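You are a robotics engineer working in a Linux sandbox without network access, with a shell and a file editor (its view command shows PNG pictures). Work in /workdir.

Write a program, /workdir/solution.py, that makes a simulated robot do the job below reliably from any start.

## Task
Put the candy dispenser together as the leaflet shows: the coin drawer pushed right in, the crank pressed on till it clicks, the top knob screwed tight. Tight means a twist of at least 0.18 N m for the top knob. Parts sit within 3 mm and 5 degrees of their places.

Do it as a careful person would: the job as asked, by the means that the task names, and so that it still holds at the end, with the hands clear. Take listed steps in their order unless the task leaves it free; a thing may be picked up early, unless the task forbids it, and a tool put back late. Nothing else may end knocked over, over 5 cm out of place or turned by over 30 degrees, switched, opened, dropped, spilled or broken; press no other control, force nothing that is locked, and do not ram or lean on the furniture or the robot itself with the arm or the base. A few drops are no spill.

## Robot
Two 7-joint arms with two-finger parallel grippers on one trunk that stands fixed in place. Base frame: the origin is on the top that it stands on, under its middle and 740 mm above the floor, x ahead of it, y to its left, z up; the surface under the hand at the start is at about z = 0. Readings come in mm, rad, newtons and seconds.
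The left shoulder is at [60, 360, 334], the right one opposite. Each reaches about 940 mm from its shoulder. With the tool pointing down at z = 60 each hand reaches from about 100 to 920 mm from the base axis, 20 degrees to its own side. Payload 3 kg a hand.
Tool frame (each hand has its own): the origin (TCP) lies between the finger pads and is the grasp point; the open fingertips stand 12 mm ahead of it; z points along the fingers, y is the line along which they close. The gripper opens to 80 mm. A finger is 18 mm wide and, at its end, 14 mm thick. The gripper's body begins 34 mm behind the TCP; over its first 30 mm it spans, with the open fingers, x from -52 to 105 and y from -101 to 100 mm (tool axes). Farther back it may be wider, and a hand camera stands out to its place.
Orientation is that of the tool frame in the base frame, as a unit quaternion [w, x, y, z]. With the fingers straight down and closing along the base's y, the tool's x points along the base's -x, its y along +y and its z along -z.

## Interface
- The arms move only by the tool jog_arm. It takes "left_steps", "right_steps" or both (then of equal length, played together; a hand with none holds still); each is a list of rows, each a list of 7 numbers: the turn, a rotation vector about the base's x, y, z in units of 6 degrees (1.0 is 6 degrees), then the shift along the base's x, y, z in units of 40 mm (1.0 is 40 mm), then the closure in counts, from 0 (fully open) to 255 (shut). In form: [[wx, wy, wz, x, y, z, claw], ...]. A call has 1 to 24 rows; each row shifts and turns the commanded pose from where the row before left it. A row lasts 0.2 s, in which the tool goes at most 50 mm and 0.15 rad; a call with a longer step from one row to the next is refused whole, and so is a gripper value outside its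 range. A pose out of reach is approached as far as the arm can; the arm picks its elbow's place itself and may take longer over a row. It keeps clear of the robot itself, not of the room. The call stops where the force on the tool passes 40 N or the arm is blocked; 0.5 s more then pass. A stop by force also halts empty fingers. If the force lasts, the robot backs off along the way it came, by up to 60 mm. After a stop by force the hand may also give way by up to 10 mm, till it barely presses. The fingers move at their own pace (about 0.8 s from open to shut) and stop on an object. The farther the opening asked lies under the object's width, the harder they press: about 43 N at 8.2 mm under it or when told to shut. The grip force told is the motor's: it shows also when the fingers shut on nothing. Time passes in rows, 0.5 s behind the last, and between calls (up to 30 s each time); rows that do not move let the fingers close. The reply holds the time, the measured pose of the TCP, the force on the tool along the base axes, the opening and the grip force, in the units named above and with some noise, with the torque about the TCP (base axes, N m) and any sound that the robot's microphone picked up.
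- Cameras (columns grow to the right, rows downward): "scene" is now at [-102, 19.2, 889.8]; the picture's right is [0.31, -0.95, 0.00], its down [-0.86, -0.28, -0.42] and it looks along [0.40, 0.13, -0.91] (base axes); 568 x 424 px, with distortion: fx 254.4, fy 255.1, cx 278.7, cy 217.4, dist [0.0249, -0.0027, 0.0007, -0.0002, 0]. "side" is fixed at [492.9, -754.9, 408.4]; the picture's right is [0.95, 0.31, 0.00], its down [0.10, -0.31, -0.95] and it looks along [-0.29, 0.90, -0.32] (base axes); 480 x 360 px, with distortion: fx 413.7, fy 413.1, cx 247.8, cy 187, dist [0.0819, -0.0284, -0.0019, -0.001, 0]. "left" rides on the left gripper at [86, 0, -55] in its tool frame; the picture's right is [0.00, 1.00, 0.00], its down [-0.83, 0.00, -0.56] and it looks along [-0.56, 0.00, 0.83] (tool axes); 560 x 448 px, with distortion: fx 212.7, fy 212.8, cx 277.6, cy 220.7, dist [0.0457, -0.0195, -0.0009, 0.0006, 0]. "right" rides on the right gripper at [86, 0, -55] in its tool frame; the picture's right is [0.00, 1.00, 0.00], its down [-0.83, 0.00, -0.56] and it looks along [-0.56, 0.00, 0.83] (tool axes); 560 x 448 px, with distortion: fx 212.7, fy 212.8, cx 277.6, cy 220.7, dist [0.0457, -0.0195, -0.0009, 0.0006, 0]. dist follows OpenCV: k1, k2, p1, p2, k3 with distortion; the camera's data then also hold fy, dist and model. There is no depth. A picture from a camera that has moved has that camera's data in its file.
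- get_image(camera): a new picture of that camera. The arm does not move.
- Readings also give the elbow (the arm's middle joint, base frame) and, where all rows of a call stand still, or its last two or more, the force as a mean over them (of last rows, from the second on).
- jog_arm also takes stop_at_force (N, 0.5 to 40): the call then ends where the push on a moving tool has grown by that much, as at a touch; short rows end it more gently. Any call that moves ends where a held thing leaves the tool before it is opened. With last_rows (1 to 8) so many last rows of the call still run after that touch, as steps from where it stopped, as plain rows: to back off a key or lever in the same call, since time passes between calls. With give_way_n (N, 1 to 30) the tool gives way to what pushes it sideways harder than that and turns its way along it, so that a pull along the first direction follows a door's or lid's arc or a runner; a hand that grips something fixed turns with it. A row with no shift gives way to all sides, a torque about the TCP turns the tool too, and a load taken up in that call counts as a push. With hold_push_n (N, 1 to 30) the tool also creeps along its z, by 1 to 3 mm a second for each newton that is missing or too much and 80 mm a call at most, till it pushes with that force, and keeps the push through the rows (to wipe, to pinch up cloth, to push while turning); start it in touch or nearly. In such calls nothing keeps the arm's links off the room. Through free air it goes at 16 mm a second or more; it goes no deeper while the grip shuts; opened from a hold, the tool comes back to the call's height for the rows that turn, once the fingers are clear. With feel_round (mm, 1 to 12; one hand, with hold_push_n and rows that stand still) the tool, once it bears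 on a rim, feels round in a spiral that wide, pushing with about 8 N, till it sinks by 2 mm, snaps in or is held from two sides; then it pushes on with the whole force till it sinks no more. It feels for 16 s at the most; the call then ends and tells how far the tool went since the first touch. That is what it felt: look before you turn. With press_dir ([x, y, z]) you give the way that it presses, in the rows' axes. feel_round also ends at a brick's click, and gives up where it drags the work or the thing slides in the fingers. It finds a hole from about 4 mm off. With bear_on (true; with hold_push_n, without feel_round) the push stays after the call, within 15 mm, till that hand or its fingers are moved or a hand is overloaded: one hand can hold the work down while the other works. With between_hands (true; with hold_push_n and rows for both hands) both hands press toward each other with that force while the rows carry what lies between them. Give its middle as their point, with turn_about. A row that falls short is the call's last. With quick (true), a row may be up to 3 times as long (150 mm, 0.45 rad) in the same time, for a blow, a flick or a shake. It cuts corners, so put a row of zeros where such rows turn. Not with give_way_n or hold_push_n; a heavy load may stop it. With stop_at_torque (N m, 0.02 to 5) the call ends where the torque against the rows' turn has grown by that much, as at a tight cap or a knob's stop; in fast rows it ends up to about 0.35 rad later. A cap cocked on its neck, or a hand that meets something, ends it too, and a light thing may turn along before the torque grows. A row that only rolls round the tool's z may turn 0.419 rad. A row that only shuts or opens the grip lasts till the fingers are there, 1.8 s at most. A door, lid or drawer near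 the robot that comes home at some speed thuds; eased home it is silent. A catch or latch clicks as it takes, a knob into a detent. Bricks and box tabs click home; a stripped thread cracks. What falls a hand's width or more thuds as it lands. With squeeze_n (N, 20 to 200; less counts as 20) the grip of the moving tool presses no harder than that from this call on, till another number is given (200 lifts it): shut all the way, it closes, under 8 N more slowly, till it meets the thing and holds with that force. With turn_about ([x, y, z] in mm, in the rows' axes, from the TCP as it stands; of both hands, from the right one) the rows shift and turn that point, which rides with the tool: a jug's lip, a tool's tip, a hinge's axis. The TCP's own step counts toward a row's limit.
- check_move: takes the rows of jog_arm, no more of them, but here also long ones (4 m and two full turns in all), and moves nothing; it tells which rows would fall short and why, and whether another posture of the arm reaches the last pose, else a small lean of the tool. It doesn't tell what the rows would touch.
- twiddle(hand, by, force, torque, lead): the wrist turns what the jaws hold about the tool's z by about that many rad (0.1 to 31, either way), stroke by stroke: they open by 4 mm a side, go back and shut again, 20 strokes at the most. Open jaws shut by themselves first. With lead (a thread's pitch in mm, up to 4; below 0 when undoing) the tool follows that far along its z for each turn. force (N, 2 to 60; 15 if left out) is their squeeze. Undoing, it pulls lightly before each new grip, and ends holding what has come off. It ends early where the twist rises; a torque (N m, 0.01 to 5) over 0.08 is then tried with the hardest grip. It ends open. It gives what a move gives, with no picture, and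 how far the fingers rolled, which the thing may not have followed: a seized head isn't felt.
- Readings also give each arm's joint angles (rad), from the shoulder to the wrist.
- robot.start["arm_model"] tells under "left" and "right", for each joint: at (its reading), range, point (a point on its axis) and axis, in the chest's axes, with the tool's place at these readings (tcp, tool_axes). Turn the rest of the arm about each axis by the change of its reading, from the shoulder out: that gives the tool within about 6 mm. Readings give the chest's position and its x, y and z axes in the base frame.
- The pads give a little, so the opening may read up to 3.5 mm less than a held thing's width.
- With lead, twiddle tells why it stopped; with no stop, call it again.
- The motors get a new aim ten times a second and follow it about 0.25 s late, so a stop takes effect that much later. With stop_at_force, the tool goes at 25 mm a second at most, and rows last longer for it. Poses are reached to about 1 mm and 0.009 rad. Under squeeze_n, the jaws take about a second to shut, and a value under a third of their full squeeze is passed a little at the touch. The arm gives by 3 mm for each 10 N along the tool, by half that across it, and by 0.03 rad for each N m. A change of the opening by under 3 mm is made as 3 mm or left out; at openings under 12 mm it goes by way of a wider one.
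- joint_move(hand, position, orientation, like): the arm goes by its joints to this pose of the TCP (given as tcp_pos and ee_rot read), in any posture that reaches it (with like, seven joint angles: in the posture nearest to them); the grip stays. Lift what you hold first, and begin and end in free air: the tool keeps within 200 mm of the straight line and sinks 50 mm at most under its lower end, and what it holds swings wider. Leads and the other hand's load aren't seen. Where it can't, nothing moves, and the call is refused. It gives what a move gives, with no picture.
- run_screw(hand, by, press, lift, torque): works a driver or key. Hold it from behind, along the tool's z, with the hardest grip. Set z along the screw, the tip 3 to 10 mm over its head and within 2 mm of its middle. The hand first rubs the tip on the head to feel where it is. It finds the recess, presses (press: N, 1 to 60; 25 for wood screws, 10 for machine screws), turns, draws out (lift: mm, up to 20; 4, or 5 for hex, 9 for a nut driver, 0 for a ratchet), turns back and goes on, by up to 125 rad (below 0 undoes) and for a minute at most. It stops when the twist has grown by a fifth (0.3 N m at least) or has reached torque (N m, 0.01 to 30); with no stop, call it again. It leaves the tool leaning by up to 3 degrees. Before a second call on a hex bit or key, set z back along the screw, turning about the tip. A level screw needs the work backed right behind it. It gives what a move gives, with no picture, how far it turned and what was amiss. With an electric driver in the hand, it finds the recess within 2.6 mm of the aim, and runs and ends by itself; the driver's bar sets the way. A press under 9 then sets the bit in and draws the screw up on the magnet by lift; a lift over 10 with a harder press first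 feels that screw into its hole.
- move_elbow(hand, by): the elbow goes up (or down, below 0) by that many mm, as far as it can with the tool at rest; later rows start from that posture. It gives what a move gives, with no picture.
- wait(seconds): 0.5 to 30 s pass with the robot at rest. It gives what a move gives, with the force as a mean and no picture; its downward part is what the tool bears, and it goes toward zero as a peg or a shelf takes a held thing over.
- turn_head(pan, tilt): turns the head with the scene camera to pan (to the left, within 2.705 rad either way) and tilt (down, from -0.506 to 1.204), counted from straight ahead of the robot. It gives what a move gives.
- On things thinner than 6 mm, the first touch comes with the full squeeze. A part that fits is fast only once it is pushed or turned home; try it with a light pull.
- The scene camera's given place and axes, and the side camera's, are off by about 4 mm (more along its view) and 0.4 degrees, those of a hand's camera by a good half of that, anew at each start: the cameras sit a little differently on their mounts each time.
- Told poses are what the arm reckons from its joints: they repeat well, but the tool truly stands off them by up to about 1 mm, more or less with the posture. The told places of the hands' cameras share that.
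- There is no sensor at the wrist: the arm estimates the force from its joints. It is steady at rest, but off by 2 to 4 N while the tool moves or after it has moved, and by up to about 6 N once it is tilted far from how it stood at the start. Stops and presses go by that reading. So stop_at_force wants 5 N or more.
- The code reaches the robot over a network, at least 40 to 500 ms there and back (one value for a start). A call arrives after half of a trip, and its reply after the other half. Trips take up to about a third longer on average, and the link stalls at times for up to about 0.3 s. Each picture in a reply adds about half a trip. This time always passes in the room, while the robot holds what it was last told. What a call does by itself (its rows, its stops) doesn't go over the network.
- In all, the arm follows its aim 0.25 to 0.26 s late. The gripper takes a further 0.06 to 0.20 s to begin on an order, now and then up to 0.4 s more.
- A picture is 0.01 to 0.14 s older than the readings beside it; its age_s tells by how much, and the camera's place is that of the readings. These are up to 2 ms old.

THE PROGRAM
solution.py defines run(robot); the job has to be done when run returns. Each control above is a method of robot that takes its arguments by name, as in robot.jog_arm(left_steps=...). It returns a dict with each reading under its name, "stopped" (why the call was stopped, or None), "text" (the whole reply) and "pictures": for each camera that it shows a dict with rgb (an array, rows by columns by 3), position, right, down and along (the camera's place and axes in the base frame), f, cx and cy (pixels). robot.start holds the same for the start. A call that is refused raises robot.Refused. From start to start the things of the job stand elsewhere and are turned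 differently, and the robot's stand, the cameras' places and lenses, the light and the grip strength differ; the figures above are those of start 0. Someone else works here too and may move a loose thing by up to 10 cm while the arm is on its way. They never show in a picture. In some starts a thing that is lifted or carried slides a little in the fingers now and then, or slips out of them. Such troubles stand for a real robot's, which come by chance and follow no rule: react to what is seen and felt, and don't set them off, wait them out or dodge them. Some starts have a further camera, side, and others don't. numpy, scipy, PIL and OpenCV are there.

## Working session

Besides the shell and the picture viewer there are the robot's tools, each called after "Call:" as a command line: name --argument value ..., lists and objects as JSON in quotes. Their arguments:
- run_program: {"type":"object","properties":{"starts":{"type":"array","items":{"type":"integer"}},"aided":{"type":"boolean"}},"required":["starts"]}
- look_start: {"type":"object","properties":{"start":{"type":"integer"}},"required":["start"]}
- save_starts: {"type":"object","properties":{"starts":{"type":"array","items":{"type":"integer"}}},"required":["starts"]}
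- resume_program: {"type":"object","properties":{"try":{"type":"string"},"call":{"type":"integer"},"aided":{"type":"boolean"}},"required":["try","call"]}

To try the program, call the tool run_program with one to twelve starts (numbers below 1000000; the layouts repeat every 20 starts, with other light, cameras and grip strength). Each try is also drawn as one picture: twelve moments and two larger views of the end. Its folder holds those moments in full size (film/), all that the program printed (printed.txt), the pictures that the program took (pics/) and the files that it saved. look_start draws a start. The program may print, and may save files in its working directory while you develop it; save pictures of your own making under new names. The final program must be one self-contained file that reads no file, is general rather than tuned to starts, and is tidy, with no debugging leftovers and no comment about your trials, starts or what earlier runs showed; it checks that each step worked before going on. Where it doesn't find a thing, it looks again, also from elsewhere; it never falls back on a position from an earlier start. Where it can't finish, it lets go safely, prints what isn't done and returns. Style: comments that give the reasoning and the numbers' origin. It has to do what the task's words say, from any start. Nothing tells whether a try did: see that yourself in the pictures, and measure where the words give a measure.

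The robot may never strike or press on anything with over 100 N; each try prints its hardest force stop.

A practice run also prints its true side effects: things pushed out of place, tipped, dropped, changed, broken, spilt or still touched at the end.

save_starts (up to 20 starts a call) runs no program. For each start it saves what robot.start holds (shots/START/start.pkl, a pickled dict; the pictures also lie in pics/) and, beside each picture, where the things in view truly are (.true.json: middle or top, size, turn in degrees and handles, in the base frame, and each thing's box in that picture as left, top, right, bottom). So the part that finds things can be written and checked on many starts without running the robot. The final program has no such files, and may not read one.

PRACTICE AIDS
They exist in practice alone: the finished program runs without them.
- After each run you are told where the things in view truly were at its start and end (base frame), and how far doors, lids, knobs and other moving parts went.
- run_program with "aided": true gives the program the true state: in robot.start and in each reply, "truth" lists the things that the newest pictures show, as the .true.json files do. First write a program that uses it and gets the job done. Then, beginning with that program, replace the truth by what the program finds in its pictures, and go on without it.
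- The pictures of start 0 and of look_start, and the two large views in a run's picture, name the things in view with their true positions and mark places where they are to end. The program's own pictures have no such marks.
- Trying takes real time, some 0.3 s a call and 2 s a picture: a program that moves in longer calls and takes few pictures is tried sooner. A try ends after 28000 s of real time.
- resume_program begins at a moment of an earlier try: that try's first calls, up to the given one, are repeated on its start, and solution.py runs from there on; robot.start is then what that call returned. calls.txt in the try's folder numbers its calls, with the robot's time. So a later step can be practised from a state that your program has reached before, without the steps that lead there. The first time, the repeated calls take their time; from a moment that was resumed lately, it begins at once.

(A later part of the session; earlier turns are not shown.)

Call:
run_program --starts '[243,244,245,246,247,248,249,250,251,252]'

```text
start 243: the program ran to its end; ended at 1757 s after 780 calls; force stops 0; side effects: none; picture: runs/104_start243/film.png
truly, at the start (base frame, mm): candy dispenser base middle [202.0, 175.0, 134.0], turned 30.0 degrees; dispensing wheel middle [200.0, 322.0, 11.0], turned 5.0 degrees; guard plate middle [371.0, 90.0, 9.0], turned -128.0 degrees; globe gasket middle [147.0, 20.0, 5.0], turned -13.0 degrees; dispenser globe middle [463.0, 273.0, 53.0], turned -91.0 degrees; top ring middle [337.0, -142.0, 6.0], turned 37.0 degrees; dispenser dome middle [406.0, 436.0, 14.0], turned 154.0 degrees; coin drawer middle [164.0, 571.0, 11.0], turned 47.0 degrees; dispenser crank middle [75.0, -180.0, 9.0], turned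 104.0 degrees; top knob middle [190.0, -196.0, 13.0], turned -113.0 degrees; leaflet middle [548.0, -196.0, 133.0], turned -91.0 degrees
truly, at the end (base frame, mm): candy dispenser base middle [261.0, 179.0, 134.0], turned 0.0 degrees; dispensing wheel middle [261.0, 181.0, 111.0], turned -119.0 degrees; guard plate middle [261.0, 181.0, 131.0], turned -121.0 degrees; globe gasket middle [261.0, 181.0, 127.0], turned 1.0 degrees; dispenser globe middle [261.0, 182.0, 178.0], turned 0.0 degrees; top ring middle [261.0, 182.0, 229.0], turned 47.0 degrees; dispenser dome middle [261.0, 182.0, 245.0], turned -126.0 degrees; coin drawer middle [260.0, 138.0, 20.0], turned 0.0 degrees; dispenser crank middle [261.0, 109.0, 72.0], turned 0.0 degrees; top knob middle [261.0, 181.0, 271.0], turned -26.0 degrees
The coin drawer has slipped out of the fingers.
The crank has slipped out of the fingers.
The crank has slipped out of the fingers.
The crank has slipped out of the fingers.
The candy dispenser is put together.

start 244: the program ran to its end; ended at 985 s after 441 calls; force stops 0; side effects: none; picture: runs/104_start244/film.png
truly, at the start (base frame, mm): candy dispenser base middle [160.0, -149.0, 134.0], turned 34.0 degrees; dispensing wheel middle [238.0, 32.0, 11.0], turned 132.0 degrees; guard plate middle [353.0, -512.0, 9.0], turned 179.0 degrees; globe gasket middle [210.0, -329.0, 5.0], turned 95.0 degrees; dispenser globe middle [459.0, 7.0, 53.0], turned 1.0 degrees; top ring middle [398.0, -381.0, 6.0], turned 2.0 degrees; dispenser dome middle [497.0, 208.0, 14.0], turned 88.0 degrees; coin drawer middle [177.0, 244.0, 11.0], turned 37.0 degrees; dispenser crank middle [167.0, -604.0, 9.0], turned 148.0 degrees; top knob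 middle [109.0, -455.0, 13.0], turned -147.0 degrees; leaflet middle [594.0, -420.0, 133.0], turned -90.0 degrees
truly, at the end (base frame, mm): candy dispenser base middle [234.0, -153.0, 134.0], turned 46.0 degrees; dispensing wheel middle [232.0, -151.0, 111.0], turned 46.0 degrees; guard plate middle [232.0, -150.0, 131.0], turned -76.0 degrees; globe gasket middle [232.0, -150.0, 127.0], turned 120.0 degrees; dispenser globe middle [232.0, -151.0, 178.0], turned -29.0 degrees; top ring middle [232.0, -151.0, 229.0], turned 78.0 degrees; dispenser dome middle [232.0, -150.0, 245.0], turned 59.0 degrees; coin drawer middle [263.0, -180.0, 20.0], turned 46.0 degrees; dispenser crank middle [284.0, -201.0, 72.0], turned 46.0 degrees; top knob middle [232.0, -151.0, 271.0], turned -133.0 degrees
The candy dispenser is put together.

start 245: the program ran to its end; ended at 1155 s after 533 calls; force stops 0; side effects: none; picture: runs/104_start245/film.png
truly, at the start (base frame, mm): candy dispenser base middle [302.0, 28.0, 134.0], turned -24.0 degrees; dispensing wheel middle [97.0, 105.0, 11.0], turned -101.0 degrees; guard plate middle [286.0, -437.0, 9.0], turned -114.0 degrees; globe gasket middle [325.0, -132.0, 5.0], turned -140.0 degrees; dispenser globe middle [464.0, 212.0, 53.0], turned 140.0 degrees; top ring middle [489.0, -39.0, 6.0], turned -17.0 degrees; dispenser dome middle [436.0, 397.0, 14.0], turned -107.0 degrees; coin drawer middle [211.0, 248.0, 11.0], turned 21.0 degrees; dispenser crank middle [242.0, -267.0, 9.0], turned -56.0 degrees; top knob middle [108.0, -211.0, 13.0], turned -69.0 degrees; leaflet middle [522.0, -364.0, 133.0], turned -92.0 degrees
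truly, at the end (base frame, mm): candy dispenser base middle [211.0, 1.0, 134.0], turned 105.0 degrees; dispensing wheel middle [209.0, 0.0, 111.0], turned -134.0 degrees; guard plate middle [209.0, 0.0, 131.0], turned -133.0 degrees; globe gasket middle [210.0, -1.0, 127.0], turned -138.0 degrees; dispenser globe middle [209.0, 0.0, 178.0], turned 110.0 degrees; top ring middle [209.0, 0.0, 229.0], turned 59.0 degrees; dispenser dome middle [209.0, 0.0, 245.0], turned -143.0 degrees; coin drawer middle [250.0, 11.0, 20.0], turned 105.0 degrees; dispenser crank middle [279.0, 19.0, 72.0], turned 105.0 degrees; top knob middle [209.0, 0.0, 271.0], turned -14.0 degrees
The dispensing wheel has slipped out of the fingers.
The candy dispenser is put together.

start 246: the program ran to its end; ended at 998 s after 428 calls; force stops 0; side effects: none; picture: runs/104_start246/film.png
truly, at the start (base frame, mm): candy dispenser base middle [330.0, -1.0, 134.0], turned 1.0 degrees; dispensing wheel middle [141.0, -73.0, 11.0], turned 64.0 degrees; guard plate middle [298.0, -438.0, 9.0], turned 171.0 degrees; globe gasket middle [384.0, -301.0, 5.0], turned -19.0 degrees; dispenser globe middle [199.0, 156.0, 53.0], turned 155.0 degrees; top ring middle [476.0, 19.0, 6.0], turned 19.0 degrees; dispenser dome middle [418.0, 368.0, 14.0], turned -49.0 degrees; coin drawer middle [198.0, 449.0, 11.0], turned -158.0 degrees; dispenser crank middle [226.0, -242.0, 9.0], turned 22.0 degrees; top knob middle [230.0, -135.0, 13.0], turned -139.0 degrees; leaflet middle [566.0, -272.0, 133.0], turned -88.0 degrees
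truly, at the end (base frame, mm): candy dispenser base middle [330.0, 2.0, 134.0], turned 1.0 degrees; dispensing wheel middle [329.0, 4.0, 111.0], turned 120.0 degrees; guard plate middle [329.0, 4.0, 131.0], turned -119.0 degrees; globe gasket middle [330.0, 4.0, 127.0], turned 25.0 degrees; dispenser globe middle [330.0, 4.0, 178.0], turned 126.0 degrees; top ring middle [329.0, 4.0, 229.0], turned -9.0 degrees; dispenser dome middle [329.0, 4.0, 245.0], turned -63.0 degrees; coin drawer middle [330.0, -38.0, 20.0], turned 1.0 degrees; dispenser crank middle [330.0, -68.0, 72.0], turned 1.0 degrees; top knob middle [329.0, 4.0, 271.0], turned -155.0 degrees
The candy dispenser is put together.

start 247: the program ran to its end; ended at 1339 s after 629 calls; force stops 0; side effects: none; picture: runs/104_start247/film.png
truly, at the start (base frame, mm): candy dispenser base middle [313.0, -169.0, 134.0], turned 76.0 degrees; dispensing wheel middle [78.0, -129.0, 11.0], turned -65.0 degrees; guard plate middle [355.0, -518.0, 9.0], turned -57.0 degrees; globe gasket middle [196.0, -416.0, 5.0], turned -74.0 degrees; dispenser globe middle [382.0, 42.0, 53.0], turned 80.0 degrees; top ring middle [391.0, -366.0, 6.0], turned 107.0 degrees; dispenser dome middle [477.0, 248.0, 14.0], turned 26.0 degrees; coin drawer middle [199.0, 167.0, 11.0], turned -103.0 degrees; dispenser crank middle [303.0, -417.0, 9.0], turned 113.0 degrees; top knob middle [258.0, -296.0, 13.0], turned 117.0 degrees; leaflet middle [597.0, -429.0, 133.0], turned -90.0 degrees
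truly, at the end (base frame, mm): candy dispenser base middle [361.0, -202.0, 134.0], turned -134.0 degrees; dispensing wheel middle [362.0, -204.0, 111.0], turned -14.0 degrees; guard plate middle [362.0, -204.0, 131.0], turned -15.0 degrees; globe gasket middle [363.0, -204.0, 127.0], turned -35.0 degrees; dispenser globe middle [361.0, -204.0, 178.0], turned 36.0 degrees; top ring middle [362.0, -204.0, 229.0], turned 125.0 degrees; dispenser dome middle [363.0, -204.0, 245.0], turned -99.0 degrees; coin drawer middle [332.0, -174.0, 20.0], turned -134.0 degrees; dispenser crank middle [311.0, -153.0, 72.0], turned -134.0 degrees; top knob middle [363.0, -204.0, 271.0], turned 38.0 degrees
The candy dispenser is put together.

start 248: the program ran to its end; ended at 1188 s after 488 calls; force stops 0; side effects: none; picture: runs/104_start248/film.png
truly, at the start (base frame, mm): candy dispenser base middle [288.0, 150.0, 134.0], turned -90.0 degrees; dispensing wheel middle [159.0, 229.0, 11.0], turned -12.0 degrees; guard plate middle [404.0, -152.0, 9.0], turned -30.0 degrees; globe gasket middle [198.0, -17.0, 5.0], turned -136.0 degrees; dispenser globe middle [511.0, 252.0, 53.0], turned -9.0 degrees; top ring middle [255.0, -204.0, 6.0], turned -141.0 degrees; dispenser dome middle [380.0, 444.0, 14.0], turned -1.0 degrees; coin drawer middle [216.0, 386.0, 11.0], turned 10.0 degrees; dispenser crank middle [125.0, -216.0, 9.0], turned 80.0 degrees; top knob middle [343.0, 30.0, 13.0], turned -163.0 degrees; leaflet middle [583.0, -102.0, 133.0], turned -89.0 degrees
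truly, at the end (base frame, mm): candy dispenser base middle [334.0, 149.0, 134.0], turned -1.0 degrees; dispensing wheel middle [334.0, 152.0, 111.0], turned -2.0 degrees; guard plate middle [334.0, 151.0, 131.0], turned 0.0 degrees; globe gasket middle [333.0, 152.0, 127.0], turned -106.0 degrees; dispenser globe middle [333.0, 152.0, 178.0], turned 64.0 degrees; top ring middle [334.0, 152.0, 229.0], turned -98.0 degrees; dispenser dome middle [335.0, 152.0, 245.0], turned -145.0 degrees; coin drawer middle [333.0, 109.0, 20.0], turned -1.0 degrees; dispenser crank middle [332.0, 79.0, 72.0], turned -1.0 degrees; top knob middle [334.0, 151.0, 271.0], turned -85.0 degrees
The candy dispenser is put together.

start 249: the program ran to its end; ended at 1094 s after 481 calls; force stops 0; side effects: none; picture: runs/104_start249/film.png
truly, at the start (base frame, mm): candy dispenser base middle [179.0, 26.0, 134.0], turned 102.0 degrees; dispensing wheel middle [136.0, 183.0, 11.0], turned -8.0 degrees; guard plate middle [263.0, -469.0, 9.0], turned 168.0 degrees; globe gasket middle [344.0, 43.0, 5.0], turned -99.0 degrees; dispenser globe middle [467.0, 202.0, 53.0], turned -51.0 degrees; top ring middle [357.0, -88.0, 6.0], turned -159.0 degrees; dispenser dome middle [324.0, 434.0, 14.0], turned 140.0 degrees; coin drawer middle [283.0, 266.0, 11.0], turned 116.0 degrees; dispenser crank middle [309.0, -274.0, 9.0], turned 46.0 degrees; top knob middle [207.0, -279.0, 13.0], turned -147.0 degrees; leaflet middle [538.0, -167.0, 133.0], turned -93.0 degrees
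truly, at the end (base frame, mm): candy dispenser base middle [214.0, -28.0, 134.0], turned 27.0 degrees; dispensing wheel middle [213.0, -25.0, 111.0], turned 29.0 degrees; guard plate middle [213.0, -26.0, 131.0], turned -93.0 degrees; globe gasket middle [213.0, -25.0, 127.0], turned -108.0 degrees; dispenser globe middle [213.0, -26.0, 178.0], turned -99.0 degrees; top ring middle [213.0, -26.0, 229.0], turned -72.0 degrees; dispenser dome middle [213.0, -26.0, 245.0], turned 76.0 degrees; coin drawer middle [232.0, -64.0, 20.0], turned 27.0 degrees; dispenser crank middle [246.0, -90.0, 72.0], turned 27.0 degrees; top knob middle [213.0, -25.0, 271.0], turned -135.0 degrees
The candy dispenser is put together.

start 250: the program ran to its end; ended at 1036 s after 447 calls; force stops 0; side effects: none; picture: runs/104_start250/film.png
truly, at the start (base frame, mm): candy dispenser base middle [149.0, 74.0, 134.0], turned -111.0 degrees; dispensing wheel middle [259.0, 298.0, 11.0], turned 59.0 degrees; guard plate middle [266.0, -353.0, 9.0], turned -35.0 degrees; globe gasket middle [282.0, -157.0, 5.0], turned -88.0 degrees; dispenser globe middle [411.0, 213.0, 53.0], turned 107.0 degrees; top ring middle [412.0, 0.0, 6.0], turned -153.0 degrees; dispenser dome middle [445.0, 492.0, 14.0], turned 127.0 degrees; coin drawer middle [269.0, 438.0, 11.0], turned 143.0 degrees; dispenser crank middle [141.0, -215.0, 9.0], turned -68.0 degrees; top knob middle [224.0, -241.0, 13.0], turned -37.0 degrees; leaflet middle [594.0, -220.0, 133.0], turned -90.0 degrees
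truly, at the end (base frame, mm): candy dispenser base middle [215.0, 72.0, 134.0], turned 12.0 degrees; dispensing wheel middle [214.0, 74.0, 111.0], turned -108.0 degrees; guard plate middle [214.0, 74.0, 131.0], turned 12.0 degrees; globe gasket middle [214.0, 74.0, 127.0], turned -152.0 degrees; dispenser globe middle [214.0, 74.0, 178.0], turned 89.0 degrees; top ring middle [215.0, 74.0, 229.0], turned -171.0 degrees; dispenser dome middle [214.0, 75.0, 245.0], turned 94.0 degrees; coin drawer middle [224.0, 32.0, 20.0], turned 12.0 degrees; dispenser crank middle [229.0, 3.0, 72.0], turned 12.0 degrees; top knob middle [214.0, 74.0, 271.0], turned -8.0 degrees
The candy dispenser is put together.

start 251: the program ran to its end; ended at 1806 s after 844 calls; force stops 0; side effects: none; picture: runs/104_start251/film.png
truly, at the start (base frame, mm): candy dispenser base middle [209.0, 220.0, 134.0], turned -2.0 degrees; dispensing wheel middle [133.0, 40.0, 11.0], turned 44.0 degrees; guard plate middle [92.0, -107.0, 9.0], turned 153.0 degrees; globe gasket middle [339.0, -120.0, 5.0], turned 157.0 degrees; dispenser globe middle [486.0, 277.0, 53.0], turned 105.0 degrees; top ring middle [462.0, 20.0, 6.0], turned -45.0 degrees; dispenser dome middle [341.0, 429.0, 14.0], turned 171.0 degrees; coin drawer middle [286.0, 19.0, 11.0], turned -38.0 degrees; dispenser crank middle [342.0, -347.0, 9.0], turned 101.0 degrees; top knob middle [276.0, -269.0, 13.0], turned 50.0 degrees; leaflet middle [563.0, -279.0, 133.0], turned -95.0 degrees
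truly, at the end (base frame, mm): candy dispenser base middle [263.0, 251.0, 134.0], turned 14.0 degrees; dispensing wheel middle [262.0, 254.0, 111.0], turned 14.0 degrees; guard plate middle [262.0, 253.0, 131.0], turned 132.0 degrees; globe gasket middle [263.0, 252.0, 127.0], turned 55.0 degrees; dispenser globe middle [262.0, 252.0, 178.0], turned 73.0 degrees; top ring middle [263.0, 252.0, 229.0], turned 0.0 degrees; dispenser dome middle [263.0, 253.0, 245.0], turned -113.0 degrees; coin drawer middle [272.0, 212.0, 20.0], turned 14.0 degrees; dispenser crank middle [279.0, 183.0, 72.0], turned 14.0 degrees; top knob middle [262.0, 253.0, 271.0], turned -158.0 degrees
The dome has slipped out of the fingers.
The top knob has slipped out of the fingers.
The candy dispenser is put together.

start 252: the program ran to its end; ended at 1202 s after 460 calls; force stops 0; side effects: none; picture: runs/104_start252/film.png
truly, at the start (base frame, mm): candy dispenser base middle [288.0, 50.0, 134.0], turned -90.0 degrees; dispensing wheel middle [133.0, 186.0, 11.0], turned 46.0 degrees; guard plate middle [290.0, -96.0, 9.0], turned 48.0 degrees; globe gasket middle [150.0, -173.0, 5.0], turned -126.0 degrees; dispenser globe middle [466.0, 196.0, 53.0], turned -114.0 degrees; top ring middle [155.0, -3.0, 6.0], turned 98.0 degrees; dispenser dome middle [427.0, 397.0, 14.0], turned 98.0 degrees; coin drawer middle [305.0, 403.0, 11.0], turned 17.0 degrees; dispenser crank middle [299.0, -396.0, 9.0], turned -135.0 degrees; top knob middle [306.0, -211.0, 13.0], turned -26.0 degrees; leaflet middle [554.0, -250.0, 133.0], turned -79.0 degrees
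truly, at the end (base frame, mm): candy dispenser base middle [285.0, 176.0, 134.0], turned 14.0 degrees; dispensing wheel middle [284.0, 179.0, 111.0], turned 135.0 degrees; guard plate middle [284.0, 178.0, 131.0], turned -106.0 degrees; globe gasket middle [285.0, 177.0, 127.0], turned -143.0 degrees; dispenser globe middle [285.0, 178.0, 178.0], turned -100.0 degrees; top ring middle [284.0, 178.0, 229.0], turned 113.0 degrees; dispenser dome middle [285.0, 178.0, 245.0], turned 171.0 degrees; coin drawer middle [295.0, 137.0, 20.0], turned 14.0 degrees; dispenser crank middle [301.0, 108.0, 72.0], turned 14.0 degrees; top knob middle [284.0, 178.0, 271.0], turned -7.0 degrees
The candy dispenser is put together.
```

View /workdir/runs/104_start243/film.png

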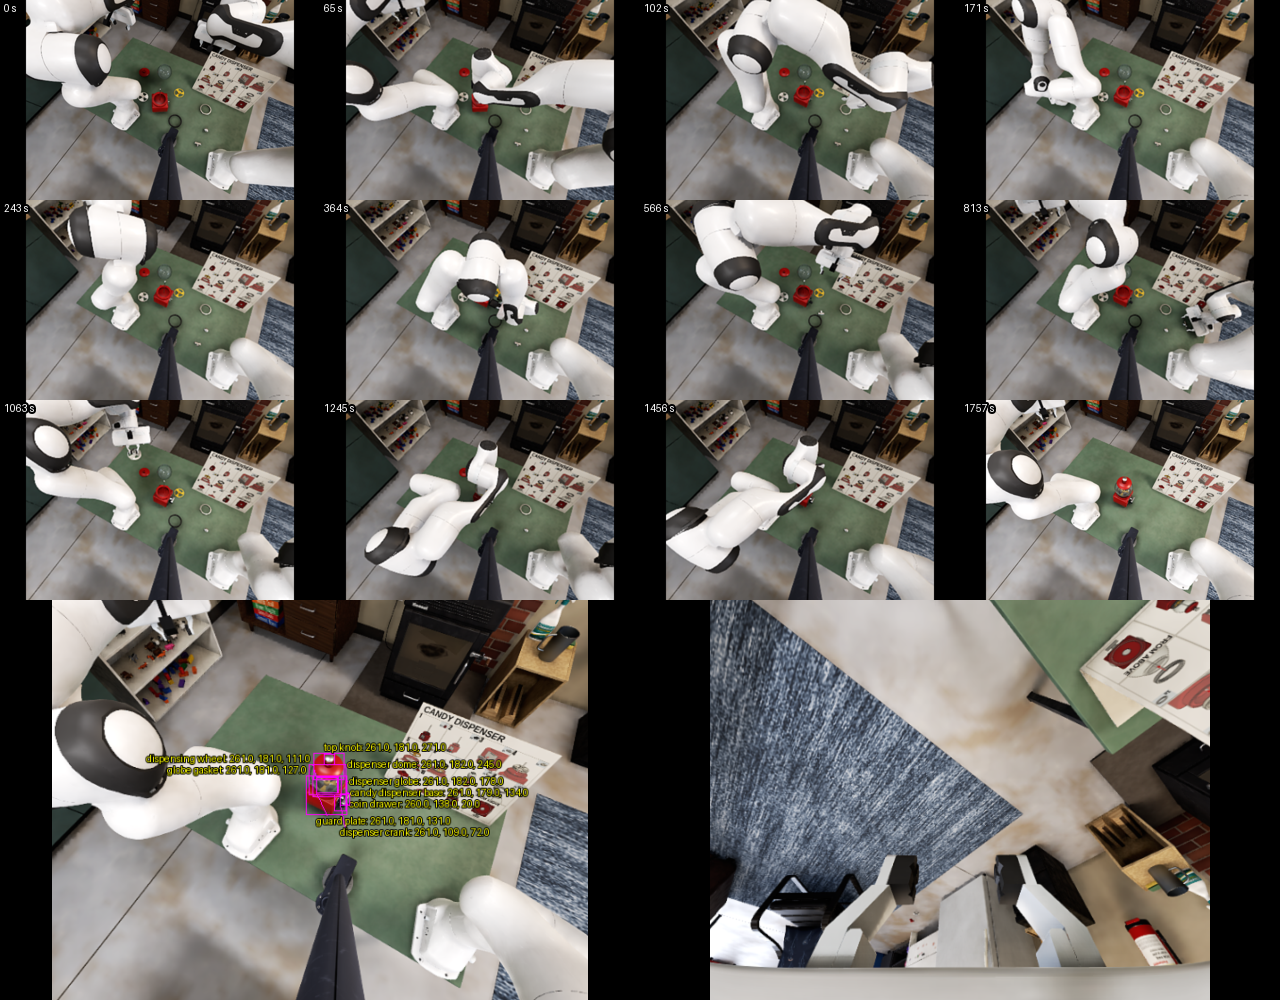

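View /workdir/runs/104_start251/film.png

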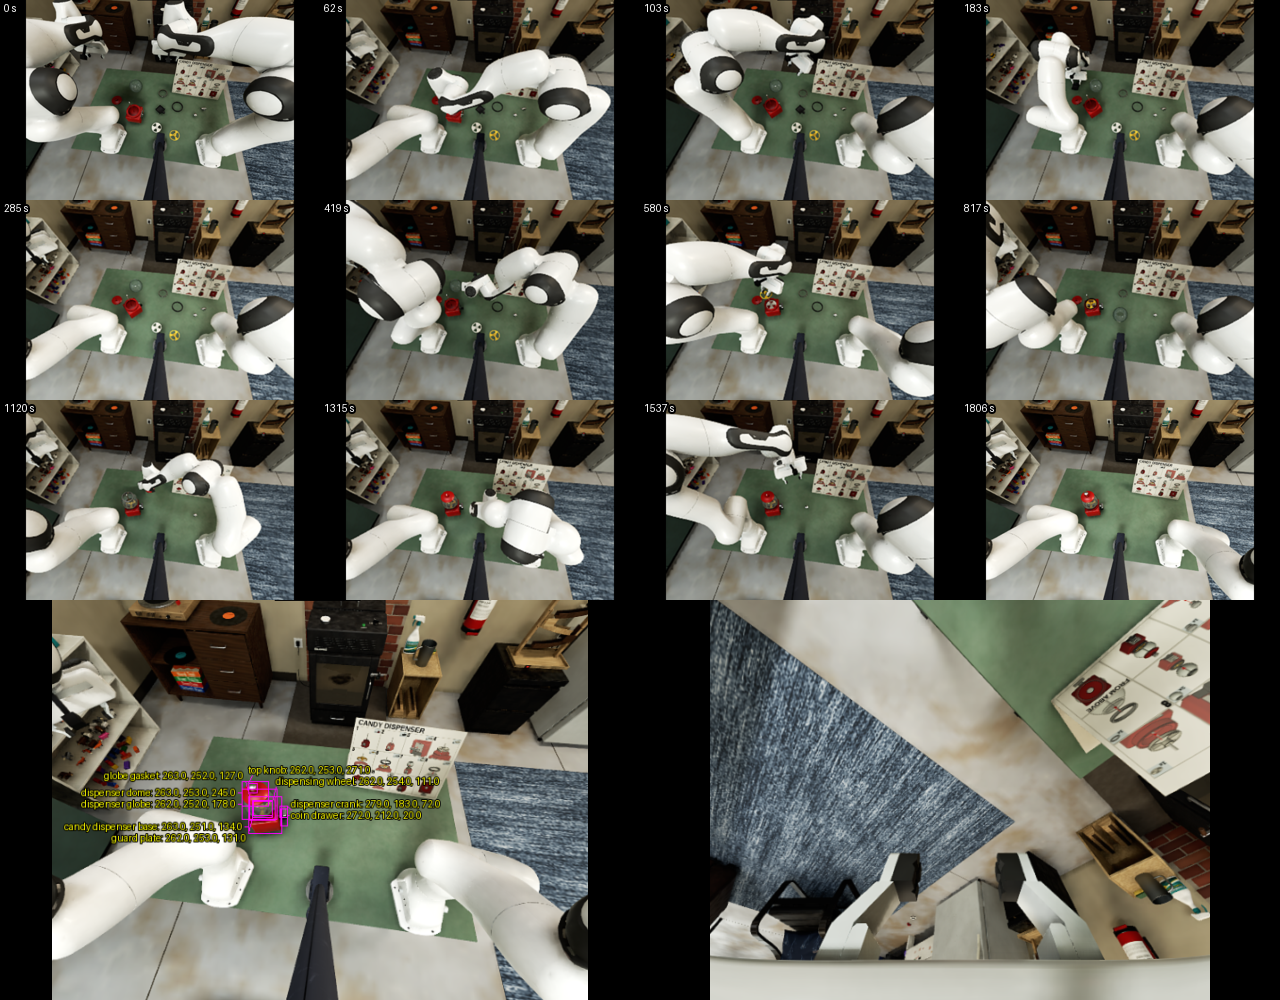

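```bash
cd /workdir && for s in 243 244 245 246 247 248 249 250 251 252; do echo "== $s"; ls runs/104_start$s | tr '\n' ' '; echo; grep -n -i "twiddle" runs/104_start$s/calls.txt | tail -3 | cut -c1-260; done; grep -n "open(\|np.load\|pickle\|imwrite\|truth" solution.py
```

```text
== 243
calls.txt film film.png pics printed.txt solution.py 
767:767 1692.2 s twiddle
768:768 1730.0 s twiddle
769:769 1748.6 s twiddle
== 244
calls.txt film film.png pics printed.txt solution.py 
433:433 947.1 s twiddle
434:434 962.2 s twiddle
435:435 974.9 s twiddle
== 245
calls.txt film film.png pics printed.txt solution.py 
524:524 1110.3 s twiddle
525:525 1134.5 s twiddle
526:526 1146.8 s twiddle
== 246
calls.txt film film.png pics printed.txt solution.py 
419:419 949.8 s twiddle
420:420 974.0 s twiddle
421:421 986.2 s twiddle
== 247
calls.txt film film.png pics printed.txt solution.py 
621:621 1291.4 s twiddle
622:622 1316.3 s twiddle
623:623 1329.0 s twiddle
== 248
calls.txt film film.png pics printed.txt solution.py 
480:480 1148.2 s twiddle
481:481 1164.1 s twiddle
482:482 1177.1 s twiddle
== 249
calls.txt film film.png pics printed.txt solution.py 
473:473 1057.8 s twiddle
474:474 1073.9 s twiddle
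475:475 1086.0 s twiddle
== 250
calls.txt film film.png pics printed.txt solution.py 
439:439 1007.6 s twiddle
440:440 1015.5 s twiddle
441:441 1027.3 s twiddle
== 251
calls.txt film film.png pics printed.txt solution.py 
836:836 1761.8 s twiddle
837:837 1777.1 s twiddle
838:838 1796.4 s twiddle
== 252
calls.txt film film.png pics printed.txt solution.py 
452:452 1163.0 s twiddle
453:453 1179.0 s twiddle
454:454 1191.3 s twiddle
```

```bash
cd /workdir && cmp solution.py runs/104_start252/solution.py && echo same; grep -n "TIGHT\|twiddle" solution.py; n=$(grep -n "twiddle" solution.py | head -1 | cut -d: -f1); sed -n "$((n-25)),$((n+45))p" solution.py
```

```text
same
2938:    rig.call("twiddle", hand=arm.name, by=by, force=40.0, torque=torque, lead=1.0)
    take(rig, name, plans)


def regain(rig, name):
    """Look on the stack for a part that was lost over it. Tells whether it has slid onto its seat or is held again."""
    rig.places.pop(name, None)
    if name in THREADED:
        view = view_from(rig, rig.places["base"][:2, 3])
        if not (view and sits(rig, name, view)):
            return False
    else:
        frame = fit_round_rod(rig, name)
        if frame is None:
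            return False
        error = inverse(rig.places["base"] @ PARTS[name].seat) @ frame
        if math.hypot(*error[:2, 3]) > 4.5 or error[2, 3] > 2.2 or tilt_of(error) > 3.5 * DEG:
            take_off_rod(rig, name, frame)
            return True
    rig.built.append(name)
    del rig.missing[name]
    return True


def twist(rig, arm, by, torque):
    """Turn the knob down by so many rad; tells whether that torque was reached first."""
    rig.call("twiddle", hand=arm.name, by=by, force=40.0, torque=torque, lead=1.0)
    if "hold nothing" in (rig.reply["stopped"] or ""):
        rig.built.remove("knob")
        rig.missing["knob"] = rig.places["base"][:3, 3]
        raise Trouble("the knob is not on the rod")
    return "rose to the torque" in (rig.reply["stopped"] or "")


def tighten_knob(rig):
    """Screw the knob down, and twist it well past the torque that is asked for."""
    put_on(rig, "knob")
    grip = seating_grips("knob", None)[0]
    plan = rig.begin(seat_plans(rig, "knob", rig.places["base"], inverse(grip.tool), grip.width))
    arm = plan.arm
    arm.follow(plan.way[0], rest=2)
    base = measure_base(rig, [arm.look()])
    # Halfway down the thread, the pads have its head between them however far it has been turned.
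    if come_down(arm, base @ shifted(PARTS["knob"].seat, 2.7 * UP) @ plan.twin @ grip.tool) > 3.0:
        raise Trouble("a finger met something on the way down")
    # It takes about 38 rad. The hand follows the thread, so after 48 it is set to the knob's height again.
    # A weak grip slips short of 0.32 N m; it is then enough that 0.21 is met again at once.
    tight = (any(twist(rig, arm, 12.0, 0.21) for _ in range(4))
             and (twist(rig, arm, 1.0, 0.32) or twist(rig, arm, 1.0, 0.21)))
    arm.grip(plan.gap)
    arm.follow(shifted(arm.tool, 50.0 * UP), pace=BRISK, rest=2, gently=16.0)
    arm.way_back = []
    if not (tight and sits(rig, "knob", arm.look(), tight=True)):
        raise Trouble("the knob is not down and tight")
    arm.back_off()
    rig.park(arm)


# ---------------------------------------------------------------------------
# The job
# ---------------------------------------------------------------------------

TRIES = 12   # for each step


def put_on(rig, name):
    if name not in rig.built:
        arm = next((arm for arm in rig.arms if arm.holds == name), None) or pick_up(rig, name)
        {"drawer": insert_drawer, "crank": press_crank}.get(name, stack)(rig, arm)


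def recover(rig):
```

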